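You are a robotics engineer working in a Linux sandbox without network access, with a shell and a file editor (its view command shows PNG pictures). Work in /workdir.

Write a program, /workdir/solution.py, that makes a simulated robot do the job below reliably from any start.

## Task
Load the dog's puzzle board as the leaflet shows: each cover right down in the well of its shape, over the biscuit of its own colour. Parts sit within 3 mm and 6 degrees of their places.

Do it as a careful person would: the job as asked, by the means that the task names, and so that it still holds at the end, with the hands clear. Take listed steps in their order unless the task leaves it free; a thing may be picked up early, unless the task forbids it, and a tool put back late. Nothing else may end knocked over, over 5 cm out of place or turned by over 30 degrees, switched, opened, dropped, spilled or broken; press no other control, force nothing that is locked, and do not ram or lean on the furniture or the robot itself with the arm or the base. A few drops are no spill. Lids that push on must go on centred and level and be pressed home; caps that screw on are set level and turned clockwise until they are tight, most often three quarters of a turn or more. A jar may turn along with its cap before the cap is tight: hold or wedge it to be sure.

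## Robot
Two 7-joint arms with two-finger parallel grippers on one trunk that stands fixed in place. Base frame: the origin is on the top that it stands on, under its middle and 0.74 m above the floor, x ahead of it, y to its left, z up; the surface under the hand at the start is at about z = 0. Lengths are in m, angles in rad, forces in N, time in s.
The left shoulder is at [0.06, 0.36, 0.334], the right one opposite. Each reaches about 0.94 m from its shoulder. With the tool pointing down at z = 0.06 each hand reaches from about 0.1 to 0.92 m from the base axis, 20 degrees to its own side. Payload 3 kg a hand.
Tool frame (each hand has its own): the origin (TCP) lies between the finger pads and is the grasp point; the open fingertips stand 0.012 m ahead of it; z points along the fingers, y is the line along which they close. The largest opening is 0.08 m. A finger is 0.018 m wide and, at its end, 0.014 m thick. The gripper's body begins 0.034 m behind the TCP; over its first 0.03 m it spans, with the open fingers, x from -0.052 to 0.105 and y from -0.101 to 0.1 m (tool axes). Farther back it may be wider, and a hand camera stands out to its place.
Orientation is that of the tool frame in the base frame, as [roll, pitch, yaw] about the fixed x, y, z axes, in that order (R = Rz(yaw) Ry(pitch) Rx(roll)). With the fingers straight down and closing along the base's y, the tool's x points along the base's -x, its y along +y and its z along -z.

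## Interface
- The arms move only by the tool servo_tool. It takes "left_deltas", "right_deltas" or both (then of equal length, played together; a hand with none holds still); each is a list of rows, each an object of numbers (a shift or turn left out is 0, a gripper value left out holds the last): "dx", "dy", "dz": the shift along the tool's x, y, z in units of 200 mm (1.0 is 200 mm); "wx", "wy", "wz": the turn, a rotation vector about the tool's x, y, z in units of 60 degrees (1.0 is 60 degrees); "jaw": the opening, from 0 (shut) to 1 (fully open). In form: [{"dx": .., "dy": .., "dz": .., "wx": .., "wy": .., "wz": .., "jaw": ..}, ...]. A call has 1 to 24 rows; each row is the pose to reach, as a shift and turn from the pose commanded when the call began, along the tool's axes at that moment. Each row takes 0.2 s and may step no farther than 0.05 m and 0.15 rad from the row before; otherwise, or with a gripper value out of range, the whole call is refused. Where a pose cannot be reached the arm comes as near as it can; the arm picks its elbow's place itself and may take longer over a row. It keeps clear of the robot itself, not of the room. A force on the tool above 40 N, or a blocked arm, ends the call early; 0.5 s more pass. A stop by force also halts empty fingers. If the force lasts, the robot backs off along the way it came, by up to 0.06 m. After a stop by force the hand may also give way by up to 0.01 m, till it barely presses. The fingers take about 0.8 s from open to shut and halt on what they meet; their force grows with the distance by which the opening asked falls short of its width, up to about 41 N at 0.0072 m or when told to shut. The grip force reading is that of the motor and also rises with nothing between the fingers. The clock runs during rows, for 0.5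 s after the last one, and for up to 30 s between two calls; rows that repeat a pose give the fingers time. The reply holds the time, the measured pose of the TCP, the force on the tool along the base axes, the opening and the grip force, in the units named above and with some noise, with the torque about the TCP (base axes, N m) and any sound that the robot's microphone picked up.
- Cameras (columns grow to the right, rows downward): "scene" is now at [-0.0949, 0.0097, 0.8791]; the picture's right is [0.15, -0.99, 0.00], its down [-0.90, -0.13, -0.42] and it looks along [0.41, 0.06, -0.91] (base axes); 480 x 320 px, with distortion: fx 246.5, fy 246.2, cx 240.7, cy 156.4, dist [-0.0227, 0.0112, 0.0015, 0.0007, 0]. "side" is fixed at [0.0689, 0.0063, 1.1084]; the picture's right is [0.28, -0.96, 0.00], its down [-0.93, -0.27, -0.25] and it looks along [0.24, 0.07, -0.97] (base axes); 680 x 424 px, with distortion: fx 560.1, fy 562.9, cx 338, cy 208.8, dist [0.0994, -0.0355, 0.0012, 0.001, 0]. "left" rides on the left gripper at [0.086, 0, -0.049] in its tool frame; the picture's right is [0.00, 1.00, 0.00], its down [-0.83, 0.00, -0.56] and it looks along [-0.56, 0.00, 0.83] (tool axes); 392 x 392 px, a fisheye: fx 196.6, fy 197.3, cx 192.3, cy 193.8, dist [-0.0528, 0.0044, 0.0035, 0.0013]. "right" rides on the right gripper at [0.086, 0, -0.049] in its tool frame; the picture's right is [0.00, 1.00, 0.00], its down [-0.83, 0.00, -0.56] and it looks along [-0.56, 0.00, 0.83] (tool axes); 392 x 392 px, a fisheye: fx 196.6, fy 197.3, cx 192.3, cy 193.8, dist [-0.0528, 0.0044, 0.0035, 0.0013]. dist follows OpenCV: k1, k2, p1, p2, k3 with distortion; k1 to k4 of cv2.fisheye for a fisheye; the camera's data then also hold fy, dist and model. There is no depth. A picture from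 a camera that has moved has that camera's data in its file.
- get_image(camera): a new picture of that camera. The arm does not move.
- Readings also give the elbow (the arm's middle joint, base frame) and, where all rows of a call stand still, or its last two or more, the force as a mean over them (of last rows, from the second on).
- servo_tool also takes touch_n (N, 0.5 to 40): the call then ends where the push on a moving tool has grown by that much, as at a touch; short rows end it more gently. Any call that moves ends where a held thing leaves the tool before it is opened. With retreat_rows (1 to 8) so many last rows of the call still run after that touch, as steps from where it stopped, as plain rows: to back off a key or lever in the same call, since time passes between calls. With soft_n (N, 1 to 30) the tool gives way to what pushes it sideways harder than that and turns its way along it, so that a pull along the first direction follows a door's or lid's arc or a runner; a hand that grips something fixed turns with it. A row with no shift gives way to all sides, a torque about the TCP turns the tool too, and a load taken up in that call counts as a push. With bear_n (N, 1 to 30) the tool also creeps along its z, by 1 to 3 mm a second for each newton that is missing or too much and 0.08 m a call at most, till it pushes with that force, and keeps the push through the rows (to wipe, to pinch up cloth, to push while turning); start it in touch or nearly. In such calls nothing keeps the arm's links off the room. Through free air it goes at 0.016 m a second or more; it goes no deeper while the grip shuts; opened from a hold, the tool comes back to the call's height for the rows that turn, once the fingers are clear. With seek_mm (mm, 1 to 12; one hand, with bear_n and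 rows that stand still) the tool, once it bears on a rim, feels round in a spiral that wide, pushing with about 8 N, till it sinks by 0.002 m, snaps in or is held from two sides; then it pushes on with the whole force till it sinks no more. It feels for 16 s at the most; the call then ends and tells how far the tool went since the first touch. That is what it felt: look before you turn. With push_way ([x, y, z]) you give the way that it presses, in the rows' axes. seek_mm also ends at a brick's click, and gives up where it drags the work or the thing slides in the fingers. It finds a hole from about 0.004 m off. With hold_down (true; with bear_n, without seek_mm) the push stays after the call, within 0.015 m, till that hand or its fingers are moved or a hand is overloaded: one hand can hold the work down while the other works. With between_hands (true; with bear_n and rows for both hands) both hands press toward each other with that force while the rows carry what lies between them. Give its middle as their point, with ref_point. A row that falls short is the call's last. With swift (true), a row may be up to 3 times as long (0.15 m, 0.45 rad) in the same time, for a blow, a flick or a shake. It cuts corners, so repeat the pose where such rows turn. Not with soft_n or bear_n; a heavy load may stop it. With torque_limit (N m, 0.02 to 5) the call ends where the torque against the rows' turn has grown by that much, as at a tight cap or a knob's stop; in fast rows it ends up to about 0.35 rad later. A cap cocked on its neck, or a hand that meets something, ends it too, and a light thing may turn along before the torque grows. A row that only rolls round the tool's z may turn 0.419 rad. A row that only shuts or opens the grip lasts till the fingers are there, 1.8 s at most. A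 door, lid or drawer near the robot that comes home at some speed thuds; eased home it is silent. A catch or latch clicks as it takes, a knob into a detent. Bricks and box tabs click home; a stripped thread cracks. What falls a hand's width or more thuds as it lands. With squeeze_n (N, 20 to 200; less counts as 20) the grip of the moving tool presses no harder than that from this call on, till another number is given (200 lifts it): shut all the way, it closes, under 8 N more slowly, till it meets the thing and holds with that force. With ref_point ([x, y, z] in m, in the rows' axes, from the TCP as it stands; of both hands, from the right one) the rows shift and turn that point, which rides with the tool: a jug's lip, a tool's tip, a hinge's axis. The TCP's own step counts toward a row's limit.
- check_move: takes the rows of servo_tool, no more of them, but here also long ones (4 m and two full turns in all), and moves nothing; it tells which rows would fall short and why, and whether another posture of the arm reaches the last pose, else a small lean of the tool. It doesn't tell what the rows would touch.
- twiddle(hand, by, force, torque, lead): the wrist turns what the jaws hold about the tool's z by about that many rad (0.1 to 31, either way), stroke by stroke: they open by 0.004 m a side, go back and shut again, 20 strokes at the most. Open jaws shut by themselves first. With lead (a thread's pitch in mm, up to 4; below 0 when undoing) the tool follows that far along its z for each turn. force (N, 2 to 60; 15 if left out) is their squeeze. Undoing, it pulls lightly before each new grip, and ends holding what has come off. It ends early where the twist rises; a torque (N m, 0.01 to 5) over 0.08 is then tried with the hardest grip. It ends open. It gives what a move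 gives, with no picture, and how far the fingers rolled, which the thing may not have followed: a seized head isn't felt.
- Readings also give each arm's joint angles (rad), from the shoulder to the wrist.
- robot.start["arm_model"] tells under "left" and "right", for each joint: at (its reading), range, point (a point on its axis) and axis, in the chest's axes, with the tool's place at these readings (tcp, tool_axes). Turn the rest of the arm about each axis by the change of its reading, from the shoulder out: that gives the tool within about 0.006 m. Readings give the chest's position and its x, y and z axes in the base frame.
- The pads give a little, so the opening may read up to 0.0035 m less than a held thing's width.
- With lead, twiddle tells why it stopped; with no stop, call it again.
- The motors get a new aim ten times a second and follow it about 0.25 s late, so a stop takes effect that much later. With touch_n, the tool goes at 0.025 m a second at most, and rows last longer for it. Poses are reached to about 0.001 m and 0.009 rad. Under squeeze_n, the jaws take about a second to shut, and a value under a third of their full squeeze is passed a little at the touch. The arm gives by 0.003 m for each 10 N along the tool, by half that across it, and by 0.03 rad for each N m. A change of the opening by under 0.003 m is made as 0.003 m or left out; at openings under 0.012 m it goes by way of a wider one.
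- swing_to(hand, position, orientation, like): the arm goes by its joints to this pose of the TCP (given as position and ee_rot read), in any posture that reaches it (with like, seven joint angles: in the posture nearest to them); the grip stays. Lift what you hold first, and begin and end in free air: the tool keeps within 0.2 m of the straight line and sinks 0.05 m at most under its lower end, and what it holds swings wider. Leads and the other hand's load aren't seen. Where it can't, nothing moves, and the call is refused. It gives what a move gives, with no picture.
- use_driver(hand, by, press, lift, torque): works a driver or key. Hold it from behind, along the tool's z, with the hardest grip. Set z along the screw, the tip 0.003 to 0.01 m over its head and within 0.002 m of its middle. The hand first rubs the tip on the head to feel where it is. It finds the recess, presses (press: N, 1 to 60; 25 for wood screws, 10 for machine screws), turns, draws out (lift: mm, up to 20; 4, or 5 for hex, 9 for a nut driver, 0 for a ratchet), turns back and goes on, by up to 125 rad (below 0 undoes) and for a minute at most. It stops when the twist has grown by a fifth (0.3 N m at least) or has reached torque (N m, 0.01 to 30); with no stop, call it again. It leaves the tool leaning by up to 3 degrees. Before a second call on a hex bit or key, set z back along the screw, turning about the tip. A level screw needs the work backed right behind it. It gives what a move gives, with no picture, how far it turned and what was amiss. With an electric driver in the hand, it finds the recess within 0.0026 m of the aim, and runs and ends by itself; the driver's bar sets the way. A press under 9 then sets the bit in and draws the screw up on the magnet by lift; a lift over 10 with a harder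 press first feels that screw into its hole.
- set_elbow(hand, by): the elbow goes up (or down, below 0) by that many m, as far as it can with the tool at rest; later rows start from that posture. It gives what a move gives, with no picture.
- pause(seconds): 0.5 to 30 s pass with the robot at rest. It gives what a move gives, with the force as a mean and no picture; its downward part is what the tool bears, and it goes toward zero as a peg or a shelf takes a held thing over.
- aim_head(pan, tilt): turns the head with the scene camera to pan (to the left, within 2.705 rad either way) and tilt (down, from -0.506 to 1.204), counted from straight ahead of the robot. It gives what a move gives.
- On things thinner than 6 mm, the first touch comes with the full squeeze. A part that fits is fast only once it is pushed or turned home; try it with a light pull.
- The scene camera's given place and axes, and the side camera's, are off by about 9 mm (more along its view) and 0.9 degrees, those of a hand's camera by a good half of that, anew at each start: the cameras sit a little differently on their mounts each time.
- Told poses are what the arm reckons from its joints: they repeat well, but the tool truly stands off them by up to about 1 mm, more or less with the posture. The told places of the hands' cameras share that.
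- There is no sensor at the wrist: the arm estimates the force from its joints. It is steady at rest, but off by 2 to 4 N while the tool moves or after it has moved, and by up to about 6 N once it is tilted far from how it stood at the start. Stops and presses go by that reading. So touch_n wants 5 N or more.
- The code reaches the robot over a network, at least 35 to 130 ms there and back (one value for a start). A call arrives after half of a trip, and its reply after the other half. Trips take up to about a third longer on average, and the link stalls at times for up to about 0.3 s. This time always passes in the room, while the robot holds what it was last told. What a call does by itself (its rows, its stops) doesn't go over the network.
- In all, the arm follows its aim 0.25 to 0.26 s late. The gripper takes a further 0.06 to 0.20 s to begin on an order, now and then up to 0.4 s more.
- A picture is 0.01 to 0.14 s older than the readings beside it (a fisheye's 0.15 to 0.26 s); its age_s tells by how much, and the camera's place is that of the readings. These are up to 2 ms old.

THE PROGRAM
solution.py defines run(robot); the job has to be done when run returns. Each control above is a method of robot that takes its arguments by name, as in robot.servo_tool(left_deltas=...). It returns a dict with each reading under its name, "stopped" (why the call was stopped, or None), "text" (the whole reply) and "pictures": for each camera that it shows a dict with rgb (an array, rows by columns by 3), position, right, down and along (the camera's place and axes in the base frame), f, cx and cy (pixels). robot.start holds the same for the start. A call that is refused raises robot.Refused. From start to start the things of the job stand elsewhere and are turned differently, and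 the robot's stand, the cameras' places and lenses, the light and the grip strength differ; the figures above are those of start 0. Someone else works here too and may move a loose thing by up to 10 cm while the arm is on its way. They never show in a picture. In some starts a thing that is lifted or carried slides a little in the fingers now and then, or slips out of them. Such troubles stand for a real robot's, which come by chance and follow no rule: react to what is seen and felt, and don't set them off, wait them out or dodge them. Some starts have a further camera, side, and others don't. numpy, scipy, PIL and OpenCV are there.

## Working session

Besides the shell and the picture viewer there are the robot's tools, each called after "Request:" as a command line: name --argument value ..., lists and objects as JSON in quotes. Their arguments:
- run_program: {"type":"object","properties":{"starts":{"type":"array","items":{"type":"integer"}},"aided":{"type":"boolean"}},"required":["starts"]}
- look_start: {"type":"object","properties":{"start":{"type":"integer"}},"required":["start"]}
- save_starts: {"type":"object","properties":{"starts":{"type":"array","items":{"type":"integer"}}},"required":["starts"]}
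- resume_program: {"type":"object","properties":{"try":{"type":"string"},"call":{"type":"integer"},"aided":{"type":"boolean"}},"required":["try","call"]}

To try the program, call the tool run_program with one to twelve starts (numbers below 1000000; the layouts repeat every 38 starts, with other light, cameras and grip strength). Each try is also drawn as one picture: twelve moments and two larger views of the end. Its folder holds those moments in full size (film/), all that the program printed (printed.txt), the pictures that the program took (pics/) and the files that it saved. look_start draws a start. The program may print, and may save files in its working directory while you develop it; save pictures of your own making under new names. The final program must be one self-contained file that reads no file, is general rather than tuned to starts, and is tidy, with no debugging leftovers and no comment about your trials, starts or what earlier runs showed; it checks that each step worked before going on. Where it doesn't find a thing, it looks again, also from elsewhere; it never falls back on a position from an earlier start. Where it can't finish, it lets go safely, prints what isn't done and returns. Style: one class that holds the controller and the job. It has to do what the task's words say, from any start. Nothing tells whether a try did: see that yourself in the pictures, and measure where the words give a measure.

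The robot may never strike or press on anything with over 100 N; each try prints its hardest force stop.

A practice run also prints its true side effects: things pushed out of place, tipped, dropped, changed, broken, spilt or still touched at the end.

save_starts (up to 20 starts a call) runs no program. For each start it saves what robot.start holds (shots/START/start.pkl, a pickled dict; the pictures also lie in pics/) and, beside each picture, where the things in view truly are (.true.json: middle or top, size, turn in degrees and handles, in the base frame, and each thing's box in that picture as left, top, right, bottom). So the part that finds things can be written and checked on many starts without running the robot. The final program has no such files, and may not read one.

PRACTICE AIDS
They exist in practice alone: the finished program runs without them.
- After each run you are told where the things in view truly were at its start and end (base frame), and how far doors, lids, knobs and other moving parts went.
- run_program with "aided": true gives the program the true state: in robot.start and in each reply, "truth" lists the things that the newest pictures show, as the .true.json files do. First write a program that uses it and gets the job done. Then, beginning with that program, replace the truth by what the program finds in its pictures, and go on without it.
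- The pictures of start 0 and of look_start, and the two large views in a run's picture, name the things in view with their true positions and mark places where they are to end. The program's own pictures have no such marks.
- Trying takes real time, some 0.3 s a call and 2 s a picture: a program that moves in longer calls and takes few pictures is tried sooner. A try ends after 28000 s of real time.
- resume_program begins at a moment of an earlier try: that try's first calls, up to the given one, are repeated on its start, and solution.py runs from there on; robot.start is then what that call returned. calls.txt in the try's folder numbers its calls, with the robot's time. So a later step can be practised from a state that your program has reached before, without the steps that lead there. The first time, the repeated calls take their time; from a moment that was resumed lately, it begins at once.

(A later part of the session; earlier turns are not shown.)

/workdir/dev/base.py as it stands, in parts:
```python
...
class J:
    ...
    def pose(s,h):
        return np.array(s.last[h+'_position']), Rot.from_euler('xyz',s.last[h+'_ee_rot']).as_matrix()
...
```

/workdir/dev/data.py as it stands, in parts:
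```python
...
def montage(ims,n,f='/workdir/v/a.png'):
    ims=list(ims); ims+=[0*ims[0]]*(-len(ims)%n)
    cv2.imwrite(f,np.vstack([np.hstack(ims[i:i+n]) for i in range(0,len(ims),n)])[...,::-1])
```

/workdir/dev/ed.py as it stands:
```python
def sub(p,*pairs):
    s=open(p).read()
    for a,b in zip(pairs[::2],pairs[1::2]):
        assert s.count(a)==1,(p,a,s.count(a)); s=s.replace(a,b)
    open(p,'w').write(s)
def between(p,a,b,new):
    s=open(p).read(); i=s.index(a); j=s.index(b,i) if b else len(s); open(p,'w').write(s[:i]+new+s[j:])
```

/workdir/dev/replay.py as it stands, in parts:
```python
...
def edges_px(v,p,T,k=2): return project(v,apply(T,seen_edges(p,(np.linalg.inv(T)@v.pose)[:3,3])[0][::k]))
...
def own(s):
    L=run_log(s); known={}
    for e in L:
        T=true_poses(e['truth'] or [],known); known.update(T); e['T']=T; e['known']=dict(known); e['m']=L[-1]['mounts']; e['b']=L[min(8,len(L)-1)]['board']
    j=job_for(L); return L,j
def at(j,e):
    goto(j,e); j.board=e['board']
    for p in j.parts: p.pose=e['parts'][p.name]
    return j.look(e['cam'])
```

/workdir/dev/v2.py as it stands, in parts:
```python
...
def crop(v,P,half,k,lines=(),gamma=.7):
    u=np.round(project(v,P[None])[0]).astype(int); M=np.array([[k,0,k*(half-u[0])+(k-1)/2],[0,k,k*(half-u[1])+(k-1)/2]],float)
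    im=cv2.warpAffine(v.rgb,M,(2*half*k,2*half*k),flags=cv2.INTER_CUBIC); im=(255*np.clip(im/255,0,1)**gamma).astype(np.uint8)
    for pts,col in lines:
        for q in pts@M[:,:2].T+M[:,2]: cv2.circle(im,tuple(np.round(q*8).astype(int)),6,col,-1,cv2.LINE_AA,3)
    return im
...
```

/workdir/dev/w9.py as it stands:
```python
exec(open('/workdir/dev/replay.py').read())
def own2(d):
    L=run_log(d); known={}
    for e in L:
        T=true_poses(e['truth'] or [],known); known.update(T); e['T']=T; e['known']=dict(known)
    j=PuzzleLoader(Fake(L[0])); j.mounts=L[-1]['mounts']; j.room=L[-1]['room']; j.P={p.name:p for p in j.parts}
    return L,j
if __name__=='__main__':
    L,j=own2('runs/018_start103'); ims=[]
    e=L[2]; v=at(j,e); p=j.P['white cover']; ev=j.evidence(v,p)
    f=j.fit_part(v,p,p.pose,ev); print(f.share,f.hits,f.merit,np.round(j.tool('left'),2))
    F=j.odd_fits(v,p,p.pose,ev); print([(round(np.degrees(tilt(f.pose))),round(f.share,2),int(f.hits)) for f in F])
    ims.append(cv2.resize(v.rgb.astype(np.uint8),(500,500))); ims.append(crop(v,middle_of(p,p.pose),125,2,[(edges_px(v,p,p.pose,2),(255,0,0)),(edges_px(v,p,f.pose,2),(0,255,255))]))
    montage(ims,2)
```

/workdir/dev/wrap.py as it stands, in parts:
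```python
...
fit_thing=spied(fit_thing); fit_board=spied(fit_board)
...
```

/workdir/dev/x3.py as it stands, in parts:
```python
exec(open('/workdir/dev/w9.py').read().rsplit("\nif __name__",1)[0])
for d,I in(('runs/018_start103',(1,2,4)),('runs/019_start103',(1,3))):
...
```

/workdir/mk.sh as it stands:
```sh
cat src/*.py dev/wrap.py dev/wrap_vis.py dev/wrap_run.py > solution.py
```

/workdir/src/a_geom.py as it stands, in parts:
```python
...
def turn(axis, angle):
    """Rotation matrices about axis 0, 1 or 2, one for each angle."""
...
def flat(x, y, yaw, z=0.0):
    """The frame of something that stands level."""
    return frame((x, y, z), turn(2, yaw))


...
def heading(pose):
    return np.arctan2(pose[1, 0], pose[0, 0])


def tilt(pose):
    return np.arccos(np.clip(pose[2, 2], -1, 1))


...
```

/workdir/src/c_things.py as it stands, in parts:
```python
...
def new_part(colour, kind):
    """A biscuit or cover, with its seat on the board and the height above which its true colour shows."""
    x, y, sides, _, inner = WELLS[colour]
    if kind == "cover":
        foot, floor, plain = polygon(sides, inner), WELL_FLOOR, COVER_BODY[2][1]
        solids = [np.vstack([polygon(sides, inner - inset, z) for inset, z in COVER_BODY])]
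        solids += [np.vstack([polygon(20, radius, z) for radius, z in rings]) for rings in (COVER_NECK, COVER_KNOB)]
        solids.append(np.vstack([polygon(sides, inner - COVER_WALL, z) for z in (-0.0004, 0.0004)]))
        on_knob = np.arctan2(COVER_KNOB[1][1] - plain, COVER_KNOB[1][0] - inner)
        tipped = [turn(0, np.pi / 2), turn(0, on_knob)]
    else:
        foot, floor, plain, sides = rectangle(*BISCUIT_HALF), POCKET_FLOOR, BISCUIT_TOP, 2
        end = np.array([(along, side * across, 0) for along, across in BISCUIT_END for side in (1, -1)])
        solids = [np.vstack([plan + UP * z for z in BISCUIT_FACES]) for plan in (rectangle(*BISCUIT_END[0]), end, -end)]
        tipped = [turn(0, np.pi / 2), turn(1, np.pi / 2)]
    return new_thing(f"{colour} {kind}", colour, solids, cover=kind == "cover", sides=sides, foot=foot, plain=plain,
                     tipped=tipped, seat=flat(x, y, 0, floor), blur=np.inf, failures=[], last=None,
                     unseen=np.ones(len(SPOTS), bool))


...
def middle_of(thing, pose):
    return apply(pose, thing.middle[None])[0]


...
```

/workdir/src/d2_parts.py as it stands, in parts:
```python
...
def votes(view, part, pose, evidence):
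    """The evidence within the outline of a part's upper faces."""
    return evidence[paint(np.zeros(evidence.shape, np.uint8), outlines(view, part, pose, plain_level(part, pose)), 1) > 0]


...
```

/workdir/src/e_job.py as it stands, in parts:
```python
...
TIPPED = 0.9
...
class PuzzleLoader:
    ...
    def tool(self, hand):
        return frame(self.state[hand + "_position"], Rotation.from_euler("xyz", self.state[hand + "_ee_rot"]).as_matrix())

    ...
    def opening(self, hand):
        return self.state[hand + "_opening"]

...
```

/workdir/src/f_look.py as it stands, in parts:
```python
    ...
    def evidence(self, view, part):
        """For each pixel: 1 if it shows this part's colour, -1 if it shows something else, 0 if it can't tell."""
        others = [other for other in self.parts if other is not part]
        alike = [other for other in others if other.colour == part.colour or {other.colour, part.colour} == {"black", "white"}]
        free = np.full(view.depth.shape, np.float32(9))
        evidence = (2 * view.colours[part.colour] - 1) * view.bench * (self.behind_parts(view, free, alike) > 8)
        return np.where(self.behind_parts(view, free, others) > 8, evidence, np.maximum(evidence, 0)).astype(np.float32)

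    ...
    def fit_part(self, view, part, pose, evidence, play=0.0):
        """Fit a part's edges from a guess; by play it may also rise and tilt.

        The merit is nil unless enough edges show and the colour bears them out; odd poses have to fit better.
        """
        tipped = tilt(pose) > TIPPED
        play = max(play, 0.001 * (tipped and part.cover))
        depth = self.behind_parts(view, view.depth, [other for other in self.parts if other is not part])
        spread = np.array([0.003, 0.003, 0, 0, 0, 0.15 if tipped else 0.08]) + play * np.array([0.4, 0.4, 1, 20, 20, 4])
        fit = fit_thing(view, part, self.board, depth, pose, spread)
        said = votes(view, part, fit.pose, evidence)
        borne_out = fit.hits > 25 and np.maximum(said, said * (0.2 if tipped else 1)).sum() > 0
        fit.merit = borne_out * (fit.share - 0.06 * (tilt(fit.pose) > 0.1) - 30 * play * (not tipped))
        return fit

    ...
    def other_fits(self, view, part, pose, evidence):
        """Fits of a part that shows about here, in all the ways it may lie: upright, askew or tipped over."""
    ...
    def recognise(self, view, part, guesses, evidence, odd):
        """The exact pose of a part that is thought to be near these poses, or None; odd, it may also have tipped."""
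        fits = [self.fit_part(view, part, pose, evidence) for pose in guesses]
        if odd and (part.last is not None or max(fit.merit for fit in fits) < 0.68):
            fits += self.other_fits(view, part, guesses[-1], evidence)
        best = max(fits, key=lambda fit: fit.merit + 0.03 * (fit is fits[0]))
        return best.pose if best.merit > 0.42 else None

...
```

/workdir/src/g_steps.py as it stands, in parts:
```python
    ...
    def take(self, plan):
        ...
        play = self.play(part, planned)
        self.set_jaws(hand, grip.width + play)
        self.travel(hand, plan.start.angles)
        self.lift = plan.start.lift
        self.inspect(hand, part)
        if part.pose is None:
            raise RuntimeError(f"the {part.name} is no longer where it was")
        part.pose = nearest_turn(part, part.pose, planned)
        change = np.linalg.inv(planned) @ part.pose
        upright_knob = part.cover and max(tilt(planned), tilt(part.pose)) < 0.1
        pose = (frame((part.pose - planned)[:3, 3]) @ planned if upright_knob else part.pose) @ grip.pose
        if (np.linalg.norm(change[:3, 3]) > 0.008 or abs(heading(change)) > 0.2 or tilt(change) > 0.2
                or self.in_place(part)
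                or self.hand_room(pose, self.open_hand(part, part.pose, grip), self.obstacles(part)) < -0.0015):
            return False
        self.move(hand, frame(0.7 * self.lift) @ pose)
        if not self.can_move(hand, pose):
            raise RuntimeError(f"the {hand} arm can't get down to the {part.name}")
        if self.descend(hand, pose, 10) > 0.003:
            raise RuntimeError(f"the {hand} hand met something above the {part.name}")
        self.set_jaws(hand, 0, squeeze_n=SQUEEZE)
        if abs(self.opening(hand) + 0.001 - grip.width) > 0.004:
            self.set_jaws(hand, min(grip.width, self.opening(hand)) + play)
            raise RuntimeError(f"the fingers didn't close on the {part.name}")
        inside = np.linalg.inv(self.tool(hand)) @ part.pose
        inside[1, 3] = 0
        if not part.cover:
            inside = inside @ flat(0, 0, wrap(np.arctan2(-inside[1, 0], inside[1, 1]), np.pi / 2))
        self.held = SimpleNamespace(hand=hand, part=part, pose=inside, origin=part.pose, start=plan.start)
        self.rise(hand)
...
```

Request:
run_program --starts '[102,104]' --aided true

```text
start 102: the program ran to its end; ended at 773 s after 588 calls; force stops 0; side effects: none; picture: runs/020_start102/film.png
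truly, at the start (base frame, m): puzzle board middle [0.462, -0.036, 0.013], turned -92.0 degrees; bone biscuit middle [0.259, -0.291, 0.008], turned -77.0 degrees; round cover middle [0.281, 0.156, 0.028], turned 120.0 degrees; bone biscuit middle [0.292, 0.276, 0.008], turned 127.0 degrees; square cover middle [0.411, -0.27, 0.028], turned -108.0 degrees; bone biscuit middle [0.481, -0.294, 0.008], turned 107.0 degrees; six-sided cover middle [0.395, 0.33, 0.028], turned 3.0 degrees; bone biscuit middle [0.286, -0.11, 0.008], turned 126.0 degrees; three-sided cover middle [0.485, -0.387, 0.028], turned 27.0 degrees; bone biscuit middle [0.184, 0.309, 0.008], turned -6.0 degrees; five-sided cover middle [0.392, 0.442, 0.028], turned 1.0 degrees; dog toys carton middle [0.665, 0.45, 0.045], turned -93.0 degrees; leaflet middle [0.703, -0.037, 0.133], turned -94.0 degrees; dog leads carton middle [0.67, -0.44, 0.045], turned -88.0 degrees
truly, at the end (base frame, m): puzzle board middle [0.462, -0.036, 0.013], turned -92.0 degrees; bone biscuit middle [0.515, 0.065, 0.016], turned 89.0 degrees; round cover middle [0.516, 0.065, 0.044], turned 8.0 degrees; bone biscuit middle [0.513, -0.036, 0.016], turned 88.0 degrees; square cover middle [0.512, -0.038, 0.044], turned -92.0 degrees; bone biscuit middle [0.509, -0.139, 0.016], turned 88.0 degrees; six-sided cover middle [0.508, -0.139, 0.044], turned -32.0 degrees; bone biscuit middle [0.402, 0.027, 0.016], turned -91.0 degrees; three-sided cover middle [0.396, 0.037, 0.044], turned 27.0 degrees; bone biscuit middle [0.407, -0.094, 0.016], turned 88.0 degrees; five-sided cover middle [0.411, -0.095, 0.044], turned -92.0 degrees
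The board is loaded.
cpu 39 calls 588 pics 69

start 104: the program ran to its end; ended at 781 s after 602 calls; force stops 0; side effects: none; picture: runs/020_start104/film.png
truly, at the start (base frame, m): puzzle board middle [0.373, -0.106, 0.013], turned -85.0 degrees; bone biscuit middle [0.416, -0.422, 0.008], turned -140.0 degrees; round cover middle [0.449, 0.126, 0.028], turned -98.0 degrees; bone biscuit middle [0.311, 0.165, 0.008], turned -164.0 degrees; square cover middle [0.377, -0.346, 0.028], turned -63.0 degrees; bone biscuit middle [0.318, -0.566, 0.008], turned -125.0 degrees; six-sided cover middle [0.367, 0.237, 0.028], turned -96.0 degrees; bone biscuit middle [0.274, -0.369, 0.008], turned 138.0 degrees; three-sided cover middle [0.4, -0.509, 0.028], turned 100.0 degrees; bone biscuit middle [0.131, 0.141, 0.008], turned 125.0 degrees; five-sided cover middle [0.244, 0.304, 0.028], turned -139.0 degrees; leaflet middle [0.621, -0.095, 0.133], turned -90.0 degrees; dog leads carton middle [0.57, -0.54, 0.045], turned -88.0 degrees; dog toys carton middle [0.565, 0.35, 0.045], turned -93.0 degrees
truly, at the end (base frame, m): puzzle board middle [0.373, -0.106, 0.013], turned -85.0 degrees; bone biscuit middle [0.414, 0.0, 0.016], turned -84.0 degrees; round cover middle [0.414, 0.0, 0.044], turned 178.0 degrees; bone biscuit middle [0.424, -0.102, 0.016], turned 95.0 degrees; square cover middle [0.424, -0.101, 0.044], turned 5.0 degrees; bone biscuit middle [0.432, -0.201, 0.016], turned 95.0 degrees; six-sided cover middle [0.433, -0.203, 0.044], turned 155.0 degrees; bone biscuit middle [0.306, -0.05, 0.016], turned 95.0 degrees; three-sided cover middle [0.3, -0.041, 0.044], turned 35.0 degrees; bone biscuit middle [0.327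, -0.171, 0.016], turned 95.0 degrees; five-sided cover middle [0.329, -0.17, 0.044], turned -84.0 degrees
The board is loaded.
cpu 54 calls 602 pics 70
```

```bash
cd /workdir; for r in 102 104; do echo == $r; grep -E "STAGE|ODD|NOT SEEN|Trouble|SEARCH|STOP|REFUSED|SOUND|final=False|TRUTH|survey" runs/020_start$r/dev.txt | cut -c1-150; done
```

```text
== 102
   survey: missing [] [0.9 1.1] [1.9 0.5]
   STAGE black biscuit 0 None
[27] t=37 black biscuit right final=False cost 3.7 lean 15 w36 sh0
   STAGE red biscuit 1 5.2
[70] t=88 red biscuit right final=False cost 5.2 lean -34 w18 sh13
   STAGE red biscuit 1 5.8
[75] t=94 red biscuit right final=False cost 5.8 lean -34 w18 sh10
   [93] SEARCH red biscuit 0 pics [0.33  0.239 0.   ] [0.327 0.237 0.   ]
   [98] p15 inspect ODD est tilt 90 true 90 [0.327 0.237 0.018] centre err [ 1.   0.9 -0.6] share 0.73 upright 0.62
[98] t=128 red biscuit right final=False cost 5.5 lean 80 w17 sh12
   [102] p16 inspect ODD est tilt 90 true 90 [0.327 0.237 0.018] centre err [ 1.2 -0.  -0.6] share 0.69 upright 0.65
   [115] p17 inspect ODD est tilt 0 true 180 [0.368 0.22  0.008] centre err [1.7 0.5 0.1] share 0.87 upright 0.87
[115] t=151 red biscuit right final=False cost 2.7 lean 0 w36 sh0
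   [119] p18 inspect ODD est tilt 0 true 180 [0.368 0.22  0.008] centre err [0.6 0.7 0.1] share 0.73 upright 0.73
   [130] p19 inspect ODD est tilt 0 true 180 [0.37  0.22  0.008] centre err [0.4 0.2 0.1] share 0.73 upright 0.73
   [134] p20 inspect ODD est tilt 0 true 180 [0.37  0.22  0.008] centre err [0.5 0.7 0.2] share 0.8 upright 0.81
   [153] p22 inspect ODD est tilt 0 true 180 [ 0.513 -0.037  0.016] centre err [1.3 0.3 0.1] share 0.75 upright 0.78
   STAGE white biscuit 0 None
[181] t=232 white biscuit right final=False cost 5.1 lean -34 w18 sh5
   STAGE yellow biscuit 0 11.4
[253] t=320 yellow biscuit right final=False cost 11.4 lean -34 w36 sh16
   [276] SEARCH yellow biscuit 0 pics [ 0.23  -0.159  0.   ] [ 0.23 -0.16  0.  ]
   [281] p33 inspect ODD est tilt 90 true 90 [ 0.23  -0.16   0.009] centre err [-1.3  2.2 -0.3] share 0.85 upright 0.52
[281] t=361 yellow biscuit right final=False cost 3.8 lean -40 w35 sh8
   [287] p34 inspect ODD est tilt 90 true 90 [ 0.23  -0.16   0.009] centre err [ 1.3  1.3 -0.3] share 0.84 upright 0.68
   STAGE black cover 0 None
   STAGE red cover 0 4.1
[353] t=459 red cover left final=False cost 4.1 lean -30 w22 sh1
   [375] SEARCH red cover 0 pics [ 0.481 -0.282  0.   ] [ 0.462 -0.28   0.   ]
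   [380] p44 inspect ODD est tilt 90 true 90 [ 0.462 -0.28   0.026] centre err [ 3.3 -0.2  0.1] share 0.81 upright 0.3
[380] t=498 red cover left final=False cost 4.1 lean 50 w22 sh5
   [387] p45 inspect ODD est tilt 90 true 90 [ 0.462 -0.28   0.026] centre err [2.  0.7 0.3] share 0.81 upright None
   [407] TRUTH moved red cover 76 mm from [ 0.491 -0.281  0.   ] to [ 0.42  -0.255  0.   ] turn 4 tilt 0
   STAGE green cover 0 3.2
[433] t=574 green cover right final=False cost 3.2 lean -30 w22 sh1
   [454] SEARCH green cover 0 pics [0.289 0.156 0.   ] [ 0.293  0.154 -0.025]
   [459] p53 inspect ODD est tilt 126 true 124 [0.293 0.154 0.023] centre err [0.  0.4 2.2] share 0.87 upright 0.53
[459] t=617 green cover left final=False cost 5.4 lean 80 w22 sh6
   [466] p54 inspect ODD est tilt 124 true 124 [0.293 0.154 0.023] centre err [-2.7  1.   1.4] share 0.85 upright 0.44
   STAGE yellow cover 0 None
== 104
   survey: missing [] [1.  0.2] [-0.7  1.7]
   STAGE black biscuit 0 12.3
[27] t=36 black biscuit right final=False cost 12.3 lean -34 w36 sh16
   [52] SEARCH black biscuit 1 pics [ 0.24  -0.548  0.017] [ 0.23  -0.539  0.   ]
[52] t=74 black biscuit right final=False cost 9.8 lean 80 w17 sh2
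   [58] p10 inspect ODD est tilt 90 true 90 [ 0.23  -0.539  0.009] centre err [ 0.2 -2.2 -0.3] share 0.77 upright 0.63
[58] t=83 black biscuit right final=False cost 4.6 lean -40 w35 sh8
   [63] p11 inspect ODD est tilt 90 true 90 [ 0.23  -0.539  0.009] centre err [ 7.8 -1.9  8.4] share 0.92 upright 0.56
[63] t=90 black biscuit right final=False cost 10.0 lean 80 w17 sh2
   [69] p12 inspect ODD est tilt 90 true 90 [ 0.23  -0.539  0.009] centre err [ 0.3 -2.  -0.3] share 0.76 upright 0.63
[69] t=100 black biscuit right final=False cost 4.6 lean -40 w35 sh8
   [74] p13 inspect ODD est tilt 90 true 90 [ 0.23  -0.539  0.009] centre err [ 8.  -2.3  8.4] share 0.76 upright 0.58
[74] t=106 black biscuit right final=False cost 10.5 lean 80 w17 sh2
   [80] p14 inspect ODD est tilt 90 true 90 [ 0.23  -0.539  0.009] centre err [ 0.1 -2.1 -0.3] share 0.75 upright 0.58
[80] t=116 black biscuit right final=False cost 9.2 lean 80 w35 sh12
   [84] p15 inspect ODD est tilt 90 true 90 [ 0.23  -0.539  0.009] centre err [ 0.2 -2.3 -0.3] share 0.78 upright 0.69
   [104] p16 inspect ODD est tilt 0 true 180 [ 0.19  -0.174  0.008] centre err [0.2 0.5 0.2] share 0.9 upright 0.9
   [111] p17 inspect ODD est tilt 0 true 180 [ 0.19  -0.174  0.008] centre err [ 0.1 -0.4  0.2] share 0.78 upright 0.78
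   [129] p19 inspect ODD est tilt 0 true 180 [ 0.432 -0.201  0.016] centre err [ 0.9 -1.   0.1] share 0.67 upright 0.67
   STAGE red biscuit 1 6.6
[129] t=173 red biscuit left final=False cost 6.6 lean 50 w18 sh13
   [148] SEARCH red biscuit 0 pics [0.25  0.168 0.   ] [0.249 0.169 0.   ]
   [153] p22 inspect ODD est tilt 90 true 90 [0.249 0.169 0.009] centre err [ 0.   0.2 -0.3] share 0.86 upright 0.72
[153] t=208 red biscuit left final=False cost 3.5 lean -40 w35 sh8
   [159] p23 inspect ODD est tilt 90 true 90 [0.249 0.169 0.009] centre err [ 2.  -0.3 -0.3] share 0.79 upright 0.63
[159] t=218 red biscuit right final=False cost 3.7 lean 60 w35 sh10
   [165] p24 inspect ODD est tilt 90 true 90 [0.249 0.169 0.009] centre err [ 0.  -0.8 -0.3] share 0.85 upright 0.5
[201] t=272 red cover left final=False cost 1.1 lean 0 w22 sh0
[253] t=333 green biscuit left final=False cost 5.8 lean -34 w36 sh5
   STAGE white biscuit 0 None
   STAGE yellow biscuit 0 None
[324] t=418 yellow biscuit left final=False cost 4.0 lean -15 w18 sh0
   STAGE black cover 0 6.8
[365] t=470 black cover left final=False cost 6.8 lean -30 w22 sh1
   [390] SEARCH black cover 0 pics [0.297 0.162 0.   ] [ 0.291  0.158 -0.026]
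   [395] p46 inspect ODD est tilt 122 true 122 [0.291 0.158 0.023] centre err [ 2.8 -0.1 -0.5] share 0.86 upright 0.57
[395] t=510 black cover left final=False cost 6.4 lean -80 w22 sh6
   [402] p47 inspect ODD est tilt 121 true 122 [0.291 0.158 0.023] centre err [ 0.2 -0.1 -0.1] share 0.81 upright 0.46
   STAGE red cover 0 4.4
[440] t=576 red cover left final=False cost 4.4 lean -30 w22 sh1
   [464] SEARCH red cover 0 pics [ 0.264 -0.466  0.   ] [ 0.262 -0.448  0.   ]
   [469] p54 inspect ODD est tilt 91 true 90 [ 0.262 -0.448  0.026] centre err [ 0.7 -2.2 -0.2] share 0.85 upright 0.38
[469] t=616 red cover left final=False cost 4.2 lean -40 w22 sh4
   [477] p55 inspect ODD est tilt 90 true 90 [ 0.262 -0.448  0.026] centre err [ 0.7 -0.5  0. ] share 0.85 upright 0.29
   STAGE green cover 0 None
   STAGE yellow cover 0 None
```

```bash
cd /workdir; export OMP_NUM_THREADS=1; python - <<'E'
exec(open('dev/ed.py').read())
sub('src/c_things.py','tipped = [turn(0, np.pi / 2), turn(1, np.pi / 2)]','tipped = [turn(0, np.pi / 2)]')
sub('src/g_steps.py','if abs(self.opening(hand) + 0.001 - grip.width) > 0.004:','if abs(self.opening(hand) + 0.0012 - grip.width) > 0.0012 + 0.05 * grip.width:',
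'''        change = np.linalg.inv(planned) @ part.pose
''','''        change = np.linalg.inv(planned) @ part.pose
        if tilt(change) > TIPPED:
            raise RuntimeError(f"the {part.name} doesn't lie as it seemed to")
''')
sub('src/f_look.py','if odd and (part.last is not None or max(','if odd and (part.last is not None or len(part.failures) > 1 or max(')
E
grep -h "down: left" runs/01[2-9]*/dev.txt runs/020*/dev.txt 2>/dev/null| awk '{print $NF}' | sort -n | uniq -c | tr -s ' \n' ' '; echo
cat > dev/x4.py <<'E'
exec(open('/workdir/dev/w9.py').read().rsplit("\nif __name__",1)[0])
ims=[]; U=[]; Tp=[]
for d in sorted(glob.glob('runs/017*')+glob.glob('runs/020*')):
    if '017' in d: L,j=own(d)
    else: L,j=own2(d)
    for i,e in enumerate(L):
        n=e['focus']
        if 'inspect' in e['tag'][:4] and n and 'biscuit' in n and n in e['T']:
            v=at(j,e); p=j.P[n]; ev=j.evidence(v,p); t=e['T'][n+'/tilt']; G=flat(*e['T'][n+'/centre'][:2],heading(e['T'][n]),e['T'][n][2,3] if t<5 else 0)
            F=j.other_fits(v,p,G,ev); up=[f for f in F if tilt(f.pose)<.1]+[j.fit_part(v,p,G,ev)]; odd=[f for f in F if tilt(f.pose)>.1]
            if not odd: continue
            a=max(f.merit for f in up); b=max(odd,key=lambda f:f.merit)
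            (Tp if 45<t<135 else U).append((round(float(b.merit-a),2),round(float(a),2),round(np.degrees(tilt(b.pose))),n.split()[0],d[-3:],i))
            if d.endswith('020_start102') and n=='red biscuit' and i in(10,11,12,17,18,19,20) or d.endswith('020_start104') and i in(7,16,17): ims.append(crop(v,e['T'][n+'/centre'],30,4)); cv2.putText(ims[-1],f'{i} {t}',(3,14),0,.45,(255,255,255))
print(len(U),'upright, worst',sorted(U)[-6:]); print('tipped',sorted(Tp)); montage(ims,5)
E
python dev/x4.py
```

```text
 2 0.0161 1 0.0162 2 0.0163 4 0.0165 8 0.0166 21 0.0167 2 0.0168 1 0.0169 23 0.017 9 0.0171 5 0.0173 29 0.0207 32 0.0208 21 0.0209 5 0.021 1 0.0211 4 0.0343 7 0.0346 1 0.0347 3 0.0348 1 0.035 2 0.0355 1 0.0357 1 0.0358 1 0.0414 1 0.0633 
100 upright, worst [(-0.17, 0.77, 90, 'green', '102', 25), (-0.17, 0.79, 90, 'red', '104', 10), (-0.15, 0.81, 90, 'black', '102', 9), (-0.12, 0.72, 90, 'green', '103', 21), (-0.12, 0.73, 90, 'green', '104', 20), (-0.12, 0.73, 90, 'red', '104', 28)]
tipped [(-0.11, 0.6, 90, 'red', '102', 15), (-0.1, 0.65, 90, 'red', '102', 16), (-0.07, 0.6, 90, 'black', '104', 13), (-0.01, 0.7, 90, 'black', '104', 12), (0.01, 0.57, 90, 'black', '104', 11), (0.05, 0.68, 90, 'black', '104', 15), (0.06, 0.65, 90, 'black', '104', 10), (0.08, 0.67, 90, 'red', '104', 23), (0.09, 0.64, 90, 'black', '104', 14), (0.12, 0.7, 90, 'red', '104', 22), (0.14, 0.68, 90, 'yellow', '102', 34), (0.23, 0.55, 90, 'red', '104', 24), (0.29, 0.51, 90, 'yellow', '102', 33)]
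```

View /workdir/v/a.png

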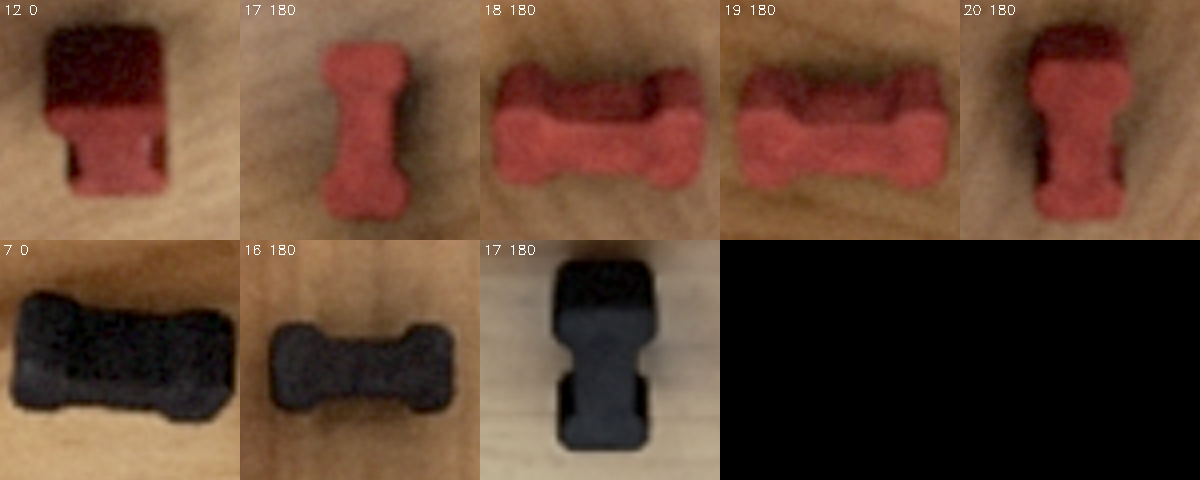

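```bash
cd /workdir; export OMP_NUM_THREADS=1; python - <<'E'
exec(open('dev/ed.py').read())
sub('src/f_look.py','(fit.share - 0.06 * (tilt(fit.pose) > 0.1) - 30 * play * (not tipped))','(fit.share - 30 * play * (not tipped))','the colour bears them out; odd poses have to fit better.','the colour bears them out; with play it has to fit better.')
E
cat > dev/sum.sh <<'E'
for d in "$@"; do echo "== $d: $(tail -1 $d/dev.txt)"; grep -E "ODD|NOT SEEN|Trouble|SEARCH|STOP|REFUSED|SOUND|TRUTH|SEEK|posture off|missing \['|Error|ok=False" $d/dev.txt | cut -c1-140
python - $d <<'P'
import re,sys
t=open(sys.argv[1]+'/dev.txt').read()
E=[[float(x) for x in m.split()] for m in re.findall(r'SEAT.*true \[(.*?)\]',t)]
S=[float(x) for x in re.findall(r'inspect.*share (0\.\d+)',t)]; H=[float(x) for x in re.findall(r'sight \[.*?\] (0\.\d+)',t)]; B=[float(x) for x in re.findall(r'board \[.*?\] ([01]\.\d+)',t)]
if E: print('   seats',len(E),'max xy %.1f z %.1f yaw %.1f'%(max((e[0]**2+e[1]**2)**.5 for e in E),max(abs(e[2]) for e in E),max(abs(e[3]) for e in E)),'sights',t.count(' sight '),'detours',t.count('final=False'),'min shares',min(S),min(H),min(B),'None',t.count('] None'))
P
done
E
sh mk.sh; python -c "import solution"
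```

```text
(no output)
```

Request:
run_program --starts '[103,62,65,105,106,107]' --aided true

```text
start 103: the program ran to its end; ended at 495 s after 356 calls; force stops 0; side effects: none; picture: runs/021_start103/film.png
truly, at the start (base frame, m): puzzle board middle [0.385, -0.005, 0.013], turned -88.0 degrees; bone biscuit middle [0.2, -0.231, 0.008], turned -79.0 degrees; round cover middle [0.42, 0.202, 0.028], turned -88.0 degrees; bone biscuit middle [0.176, 0.088, 0.008], turned 68.0 degrees; square cover middle [0.355, -0.271, 0.028], turned -52.0 degrees; bone biscuit middle [0.166, -0.314, 0.008], turned -51.0 degrees; six-sided cover middle [0.402, 0.299, 0.028], turned -93.0 degrees; bone biscuit middle [0.234, -0.117, 0.008], turned 157.0 degrees; three-sided cover middle [0.39, -0.445, 0.028], turned 144.0 degrees; bone biscuit middle [0.249, 0.223, 0.008], turned -27.0 degrees; five-sided cover middle [0.407, 0.463, 0.028], turned 64.0 degrees; dog toys carton middle [0.615, 0.45, 0.045], turned -93.0 degrees; leaflet middle [0.619, 0.007, 0.133], turned -90.0 degrees; dog leads carton middle [0.62, -0.44, 0.045], turned -88.0 degrees
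truly, at the end (base frame, m): puzzle board middle [0.384, -0.005, 0.013], turned -88.0 degrees; bone biscuit middle [0.43, 0.099, 0.016], turned -88.0 degrees; round cover middle [0.431, 0.098, 0.044], turned 176.0 degrees; bone biscuit middle [0.435, -0.004, 0.016], turned 91.0 degrees; square cover middle [0.434, -0.004, 0.044], turned 2.0 degrees; bone biscuit middle [0.437, -0.105, 0.016], turned 90.0 degrees; six-sided cover middle [0.437, -0.106, 0.044], turned 152.0 degrees; bone biscuit middle [0.32, 0.053, 0.016], turned -88.0 degrees; three-sided cover middle [0.315, 0.042, 0.044], turned 152.0 degrees; bone biscuit middle [0.334, -0.068, 0.016], turned -89.0 degrees; five-sided cover middle [0.433, 0.412, 0.025], turned 4.0 degrees
Trouble: the white cover slipped out of the fingers
Trouble: the white cover doesn't lie as it seemed to
Trouble: no grip reaches the white cover
Trouble: no grip reaches the white cover
Trouble: no grip reaches the white cover
Not in place: white cover
cpu 177 calls 356 pics 46

start 62: the program ran to its end; ended at 671 s after 520 calls; force stops 0; side effects: none; picture: runs/021_start62/film.png
truly, at the start (base frame, m): puzzle board middle [0.282, -0.081, 0.013], turned -180.0 degrees; bone biscuit middle [0.197, -0.367, 0.008], turned 151.0 degrees; round cover middle [0.362, 0.117, 0.028], turned 173.0 degrees; bone biscuit middle [0.157, 0.124, 0.008], turned 73.0 degrees; square cover middle [0.359, -0.286, 0.028], turned -37.0 degrees; bone biscuit middle [0.169, -0.44, 0.008], turned 121.0 degrees; six-sided cover middle [0.302, 0.281, 0.028], turned 15.0 degrees; bone biscuit middle [0.266, -0.315, 0.008], turned 135.0 degrees; three-sided cover middle [0.358, -0.491, 0.028], turned -161.0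 degrees; bone biscuit middle [0.163, 0.22, 0.008], turned 113.0 degrees; five-sided cover middle [0.372, 0.416, 0.028], turned -148.0 degrees; leaflet middle [0.604, -0.074, 0.133], turned -91.0 degrees; dog leads carton middle [0.57, -0.49, 0.045], turned -88.0 degrees; dog toys carton middle [0.565, 0.4, 0.045], turned -93.0 degrees
truly, at the end (base frame, m): puzzle board middle [0.282, -0.08, 0.013], turned -180.0 degrees; bone biscuit middle [0.384, -0.13, 0.016], turned 180.0 degrees; round cover middle [0.384, -0.13, 0.044], turned 118.0 degrees; bone biscuit middle [0.283, -0.13, 0.016], turned 0.0 degrees; square cover middle [0.282, -0.13, 0.044], turned 0.0 degrees; bone biscuit middle [0.181, -0.131, 0.016], turned 180.0 degrees; six-sided cover middle [0.181, -0.131, 0.044], turned 60.0 degrees; bone biscuit middle [0.341, -0.018, 0.016], turned 0.0 degrees; three-sided cover middle [0.352, -0.012, 0.044], turned -60.0 degrees; bone biscuit middle [0.221, -0.028, 0.016], turned 0.0 degrees; five-sided cover middle [0.222, -0.032, 0.044], turned -180.0 degrees
Trouble: the red biscuit is no longer where it was
Trouble: the red biscuit is no longer where it was
Trouble: the red biscuit doesn't lie as it seemed to
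The board is loaded.
cpu 31 calls 520 pics 77

start 65: the program ran to its end; ended at 388 s after 330 calls; force stops 0; side effects: none; picture: runs/021_start65/film.png
truly, at the start (base frame, m): puzzle board middle [0.385, -0.005, 0.013], turned -88.0 degrees; bone biscuit middle [0.2, -0.231, 0.008], turned -79.0 degrees; round cover middle [0.42, 0.202, 0.028], turned -88.0 degrees; bone biscuit middle [0.176, 0.088, 0.008], turned 68.0 degrees; square cover middle [0.355, -0.271, 0.028], turned -52.0 degrees; bone biscuit middle [0.166, -0.314, 0.008], turned -51.0 degrees; six-sided cover middle [0.402, 0.299, 0.028], turned -93.0 degrees; bone biscuit middle [0.234, -0.117, 0.008], turned 157.0 degrees; three-sided cover middle [0.39, -0.445, 0.028], turned 144.0 degrees; bone biscuit middle [0.249, 0.223, 0.008], turned -27.0 degrees; five-sided cover middle [0.407, 0.463, 0.028], turned 64.0 degrees; leaflet middle [0.619, 0.007, 0.133], turned -90.0 degrees; dog leads carton middle [0.62, -0.44, 0.045], turned -88.0 degrees; dog toys carton middle [0.615, 0.45, 0.045], turned -93.0 degrees
truly, at the end (base frame, m): puzzle board middle [0.385, -0.005, 0.013], turned -88.0 degrees; bone biscuit middle [0.431, 0.098, 0.016], turned -88.0 degrees; round cover middle [0.431, 0.099, 0.044], turned 176.0 degrees; bone biscuit middle [0.435, -0.005, 0.016], turned 92.0 degrees; square cover middle [0.434, -0.004, 0.044], turned 1.0 degrees; bone biscuit middle [0.438, -0.104, 0.016], turned 92.0 degrees; six-sided cover middle [0.437, -0.106, 0.044], turned 152.0 degrees; bone biscuit middle [0.321, 0.053, 0.016], turned -88.0 degrees; three-sided cover middle [0.314, 0.041, 0.044], turned 151.0 degrees; bone biscuit middle [0.334, -0.07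, 0.02], turned -87.0 degrees; five-sided cover middle [0.337, -0.067, 0.044], turned -88.0 degrees
The board is loaded.
cpu 16 calls 330 pics 43

start 105: the program ran to its end; ended at 391 s after 338 calls; force stops 0; side effects: none; picture: runs/021_start105/film.png
truly, at the start (base frame, m): puzzle board middle [0.446, 0.061, 0.013], turned -93.0 degrees; bone biscuit middle [0.244, -0.142, 0.008], turned -70.0 degrees; round cover middle [0.442, 0.29, 0.028], turned -73.0 degrees; bone biscuit middle [0.327, 0.276, 0.008], turned -82.0 degrees; square cover middle [0.515, -0.161, 0.028], turned 178.0 degrees; bone biscuit middle [0.195, -0.253, 0.008], turned 78.0 degrees; six-sided cover middle [0.443, 0.396, 0.028], turned 87.0 degrees; bone biscuit middle [0.333, -0.202, 0.008], turned 33.0 degrees; three-sided cover middle [0.441, -0.279, 0.028], turned -143.0 degrees; bone biscuit middle [0.367, 0.279, 0.008], turned -92.0 degrees; five-sided cover middle [0.457, 0.521, 0.028], turned -57.0 degrees; leaflet middle [0.689, 0.077, 0.133], turned -94.0 degrees; dog toys carton middle [0.665, 0.5, 0.045], turned -93.0 degrees; dog leads carton middle [0.67, -0.39, 0.045], turned -88.0 degrees
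truly, at the end (base frame, m): puzzle board middle [0.446, 0.061, 0.013], turned -93.0 degrees; bone biscuit middle [0.501, 0.161, 0.016], turned -93.0 degrees; round cover middle [0.501, 0.161, 0.044], turned -161.0 degrees; bone biscuit middle [0.497, 0.058, 0.016], turned -93.0 degrees; square cover middle [0.495, 0.059, 0.044], turned 87.0 degrees; bone biscuit middle [0.492, -0.042, 0.016], turned 87.0 degrees; six-sided cover middle [0.491, -0.045, 0.044], turned -33.0 degrees; bone biscuit middle [0.387, 0.125, 0.016], turned -93.0 degrees; three-sided cover middle [0.38, 0.114, 0.044], turned 147.0 degrees; bone biscuit middle [0.391, 0.004, 0.016], turned -92.0 degrees; five-sided cover middle [0.391, -0.001, 0.044], turned -165.0 degrees
The board is loaded.
cpu 18 calls 338 pics 46

start 106: the program ran to its end; ended at 479 s after 392 calls; force stops 0; side effects: none; picture: runs/021_start106/film.png
truly, at the start (base frame, m): puzzle board middle [0.304, 0.042, 0.013], turned -161.0 degrees; bone biscuit middle [0.288, -0.254, 0.008], turned 50.0 degrees; round cover middle [0.33, 0.268, 0.028], turned -67.0 degrees; bone biscuit middle [0.176, 0.289, 0.008], turned -136.0 degrees; square cover middle [0.27, -0.165, 0.028], turned 160.0 degrees; bone biscuit middle [0.376, -0.217, 0.008], turned -167.0 degrees; six-sided cover middle [0.398, 0.409, 0.028], turned -99.0 degrees; bone biscuit middle [0.074, -0.164, 0.008], turned 40.0 degrees; three-sided cover middle [0.359, -0.375, 0.028], turned -145.0 degrees; bone biscuit middle [0.251, 0.252, 0.008], turned -37.0 degrees; five-sided cover middle [0.297, 0.538, 0.028], turned 57.0 degrees; leaflet middle [0.607, 0.1, 0.133], turned -91.0 degrees; dog toys carton middle [0.565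, 0.5, 0.045], turned -93.0 degrees; dog leads carton middle [0.57, -0.39, 0.045], turned -88.0 degrees
truly, at the end (base frame, m): puzzle board middle [0.304, 0.042, 0.013], turned -161.0 degrees; bone biscuit middle [0.417, 0.029, 0.016], turned -160.0 degrees; round cover middle [0.417, 0.029, 0.044], turned -102.0 degrees; bone biscuit middle [0.322, -0.005, 0.016], turned 19.0 degrees; square cover middle [0.321, -0.006, 0.044], turned -160.0 degrees; bone biscuit middle [0.223, -0.039, 0.016], turned -161.0 degrees; six-sided cover middle [0.224, -0.039, 0.044], turned 79.0 degrees; bone biscuit middle [0.339, 0.122, 0.016], turned 19.0 degrees; three-sided cover middle [0.348, 0.129, 0.044], turned -41.0 degrees; bone biscuit middle [0.23, 0.072, 0.016], turned 19.0 degrees; five-sided cover middle [0.233, 0.071, 0.044], turned -89.0 degrees
Trouble: the fingers didn't close on the red biscuit
Trouble: the yellow cover slipped out of the fingers
The board is loaded.
cpu 22 calls 392 pics 47

start 107: the program ran to its end; ended at 452 s after 370 calls; force stops 0; side effects: none; picture: runs/021_start107/film.png
truly, at the start (base frame, m): puzzle board middle [0.358, -0.137, 0.013], turned -164.0 degrees; bone biscuit middle [0.187, -0.332, 0.008], turned 67.0 degrees; round cover middle [0.338, 0.091, 0.028], turned -30.0 degrees; bone biscuit middle [0.106, -0.068, 0.008], turned 0.0 degrees; square cover middle [0.387, -0.361, 0.028], turned -66.0 degrees; bone biscuit middle [0.304, -0.618, 0.008], turned -80.0 degrees; six-sided cover middle [0.441, 0.142, 0.028], turned -70.0 degrees; bone biscuit middle [0.263, -0.398, 0.008], turned 41.0 degrees; three-sided cover middle [0.395, -0.563, 0.028], turned 162.0 degrees; bone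 biscuit middle [0.34, 0.187, 0.008], turned -37.0 degrees; five-sided cover middle [0.423, 0.346, 0.028], turned -79.0 degrees; leaflet middle [0.669, -0.15, 0.133], turned -90.0 degrees; dog toys carton middle [0.615, 0.3, 0.045], turned -93.0 degrees; dog leads carton middle [0.62, -0.59, 0.045], turned -88.0 degrees
truly, at the end (base frame, m): puzzle board middle [0.358, -0.137, 0.013], turned -164.0 degrees; bone biscuit middle [0.47, -0.157, 0.016], turned -162.0 degrees; round cover middle [0.469, -0.156, 0.044], turned -72.0 degrees; bone biscuit middle [0.371, -0.185, 0.016], turned -164.0 degrees; square cover middle [0.372, -0.185, 0.044], turned -74.0 degrees; bone biscuit middle [0.275, -0.214, 0.016], turned 16.0 degrees; six-sided cover middle [0.274, -0.213, 0.044], turned -164.0 degrees; bone biscuit middle [0.399, -0.06, 0.016], turned 15.0 degrees; three-sided cover middle [0.402, -0.073, 0.044], turned -163.0 degrees; bone biscuit middle [0.285, -0.104, 0.016], turned -164.0 degrees; five-sided cover middle [0.282, -0.106, 0.044], turned 124.0 degrees
The board is loaded.
cpu 19 calls 370 pics 50
```

```bash
cd /workdir; bash dev/sum.sh runs/021_start*; echo; grep -n "white biscuit" -A6 runs/021_start65/dev.txt | cut -c1-160; grep -n "white cover" -A7 runs/021_start65/dev.txt | cut -c1-160
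```

```text
== runs/021_start103: Not in place: white cover
   [306] STOP servo_tool stopped in row 3 (left hand): the held thing left the tool; the commanded pose is now the measured one
Trouble: the white cover slipped out of the fingers
   [315] p38 inspect ODD est tilt 120 true 122 [0.433 0.412 0.025] centre err [0.2 1.1 2.4] share 0.78 upright 0.48
Trouble: the white cover doesn't lie as it seemed to
Trouble: no grip reaches the white cover
Trouble: no grip reaches the white cover
Trouble: no grip reaches the white cover
   seats 9 max xy 1.2 z 0.0 yaw 2.0 sights 9 detours 2 min shares 0.67 0.68 0.9 None 0
== runs/021_start105: The board is loaded.
   seats 10 max xy 2.1 z 0.0 yaw 1.0 sights 10 detours 4 min shares 0.7 0.62 0.9 None 0
== runs/021_start106: The board is loaded.
Trouble: the fingers didn't close on the red biscuit
   [70] TRUTH moved red biscuit 91 mm from [0.176 0.289 0.   ] to [0.099 0.241 0.   ] turn -2 tilt 0
   [354] STOP servo_tool stopped in row 3 (left hand): the held thing left the tool; the commanded pose is now the measured one
Trouble: the yellow cover slipped out of the fingers
   seats 10 max xy 2.3 z 0.0 yaw 1.0 sights 10 detours 4 min shares 0.74 0.66 0.9 None 0
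== runs/021_start107: The board is loaded.
   survey: missing ['black biscuit'] [-1.  -0.3] [0.2 1.4]
   [53] SEARCH black biscuit 5 pics [ 0.301 -0.619  0.   ] [ 0.304 -0.618  0.   ]
   seats 10 max xy 1.5 z 0.0 yaw 2.0 sights 10 detours 3 min shares 0.66 0.63 0.94 None 0
== runs/021_start62: The board is loaded.
   [107] p14 inspect NOT SEEN (array([0.45, 0.12, 0.  ]), 0)
   [134] SEARCH red biscuit 6 pics [0.449 0.12  0.   ] [0.45 0.12 0.  ]
   [141] p22 inspect NOT SEEN (array([0.45, 0.12, 0.  ]), 0)
Trouble: the red biscuit is no longer where it was
   [170] SEARCH red biscuit 6 pics [0.449 0.12  0.   ] [0.45 0.12 0.  ]
   [174] p31 inspect NOT SEEN (array([0.45, 0.12, 0.  ]), 0)
Trouble: the red biscuit is no longer where it was
   [196] SEARCH red biscuit 5 pics [0.452 0.127 0.009] [0.45 0.12 0.  ]
Trouble: the red biscuit doesn't lie as it seemed to
   seats 10 max xy 1.4 z 0.0 yaw 0.0 sights 10 detours 8 min shares 0.72 0.61 0.92 None 0
== runs/021_start65: The board is loaded.
   [164] p22 inspect ODD est tilt 0 true 14 [ 0.335 -0.07   0.02 ] centre err [ 0.3  1.9 -3.9] share 0.65 upright 0.65
   seats 9 max xy 1.7 z 0.0 yaw 1.0 sights 10 detours 2 min shares 0.65 0.64 0.69 None 0

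25:[137] t=168 white biscuit right final=True cost 1.2 lean 0 w18 sh0
26-   [144] p20 inspect share 0.81 err [ 1.8  0.3  0.  -0.9] tilt 0
27-   [157] p21 sight [-6.3 -1.1  2.6 -5.   1.3] 0.75 board [1.7 0.2] 0.96 true [-0.8  0.1  0.1 -0.1] 0
28-   [160] down: left 6.4 [0.2, -1.0, 0.4] opening 0.0168
29-   [164] p22 inspect ODD est tilt 0 true 14 [ 0.335 -0.07   0.02 ] centre err [ 0.3  1.9 -3.9] share 0.65 upright 0.65
30-[164] t=199 yellow biscuit left final=True cost 1.2 lean 0 w18 sh0
31-   [171] p23 inspect share 0.81 err [-1.8  1.9  0.   0.1] tilt 0
52:[267] t=319 white cover left final=True cost 1.7 lean 0 w22 sh0
53-   [271] p36 inspect share 0.75 err [-0.1  1.   0.  -0.3] tilt 0
54-   [289] p37 sight [ 0.5 -0.   3.5 -0.8 -0.7] 0.7 board [-0.1  1. ] 1.0 true [-0.   0.6  4.8 -0.3] 0
55-   [291] down: left 4.1 [-0.5, 0.2, 1.7] opening 0.0206
56-   [295] p38 inspect SEAT est [-0.1 -0.6  0.  -0.4] ok=True true [-1.3 -0.3  0.   0. ] share 0.69 err [-0.9  0.   0.  -0.6] tilt 0
57-[295] t=346 yellow cover right final=True cost 1.7 lean 0 w22 sh0
58-   [302] p39 inspect share 0.83 err [ 0.3 -0.1  0.   0.4] tilt 0
59-   [319] p40 sight [-0.3  0.2  0.1 -0.6 -0.1] 0.92 board [ 1.7 -1.5] 0.69 true [ 1.   0.3 -0.1 -0.4] 0
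```

```bash
cd /workdir; export OMP_NUM_THREADS=1; cat > dev/x5.py <<'E'
exec(open('/workdir/dev/w9.py').read().rsplit("\nif __name__",1)[0])
ims=[]
L,j=own2('runs/021_start65'); p=j.P['white biscuit']
e=L[21]; v=at(j,e); tool=j.tool(e['cam']); held=j.held; old=held.pose
spread = np.array([0.0015, 0.0003, 0.0015, 0.008, 0.03, 0.01])
F=[fit_thing(v,p,j.board,v.depth,tool@old,spread*k,tool) for k in(1,3)]
for f in F:
    print(f.hits,round(f.share,2),1000*(np.linalg.inv(tool)@f.pose-old)[:3,3]); ims.append(crop(v,middle_of(p,tool@old),50,4,[(edges_px(v,p,f.pose,1),(0,255,255))]))
e=L[22]; v=at(j,e); j.held=None; ev=j.evidence(v,p); G=L[23]['parts'][p.name]
print([(round(np.degrees(tilt(f.pose))),round(float(f.share),2),round(f.pose[2,3]*1000,1)) for f in j.other_fits(v,p,G,ev)])
ims.append(cv2.resize(crop(v,middle_of(p,G),33,6,[(edges_px(v,p,G,1),(0,255,255))]),(400,400)))
L,j=own2('runs/021_start62'); p=j.P['red biscuit']
for i in(14,22):
    e=L[i]; v=at(j,e); G=e['known'][p.name]; ev=j.evidence(v,p); f=j.fit_part(v,p,G,ev); print(f.share,f.hits,f.merit,votes(v,p,G,ev).mean())
    ims.append(cv2.resize(crop(v,middle_of(p,G),100,2,[(edges_px(v,p,G,2),(0,255,255))]),(400,400)))
w=SimpleNamespace(**vars(v)); w.rgb=np.dstack([127+127*ev]*3); ims.append(crop(w,middle_of(p,G),100,2,[],1))
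montage(ims,3)
E
python dev/x5.py
```

```text
62 0.55 [-0.3 -0.5 -1.5]
76 0.75 [-6.3 -1.1  2.6]
[(0, 0.44, np.float64(26.0)), (0, 0.64, np.float64(8.0)), (11, 0.8, np.float64(12.2)), (90, 0.43, np.float64(16.7)), (90, 0.52, np.float64(34.7)), (90, 0.42, np.float64(16.7)), (90, 0.45, np.float64(16.7)), (90, 0.46, np.float64(34.7)), (90, 0.53, np.float64(34.7))]
0.8518518518518519 138 0.0 0.0
0.7777777777777778 126 0.0 0.0
```

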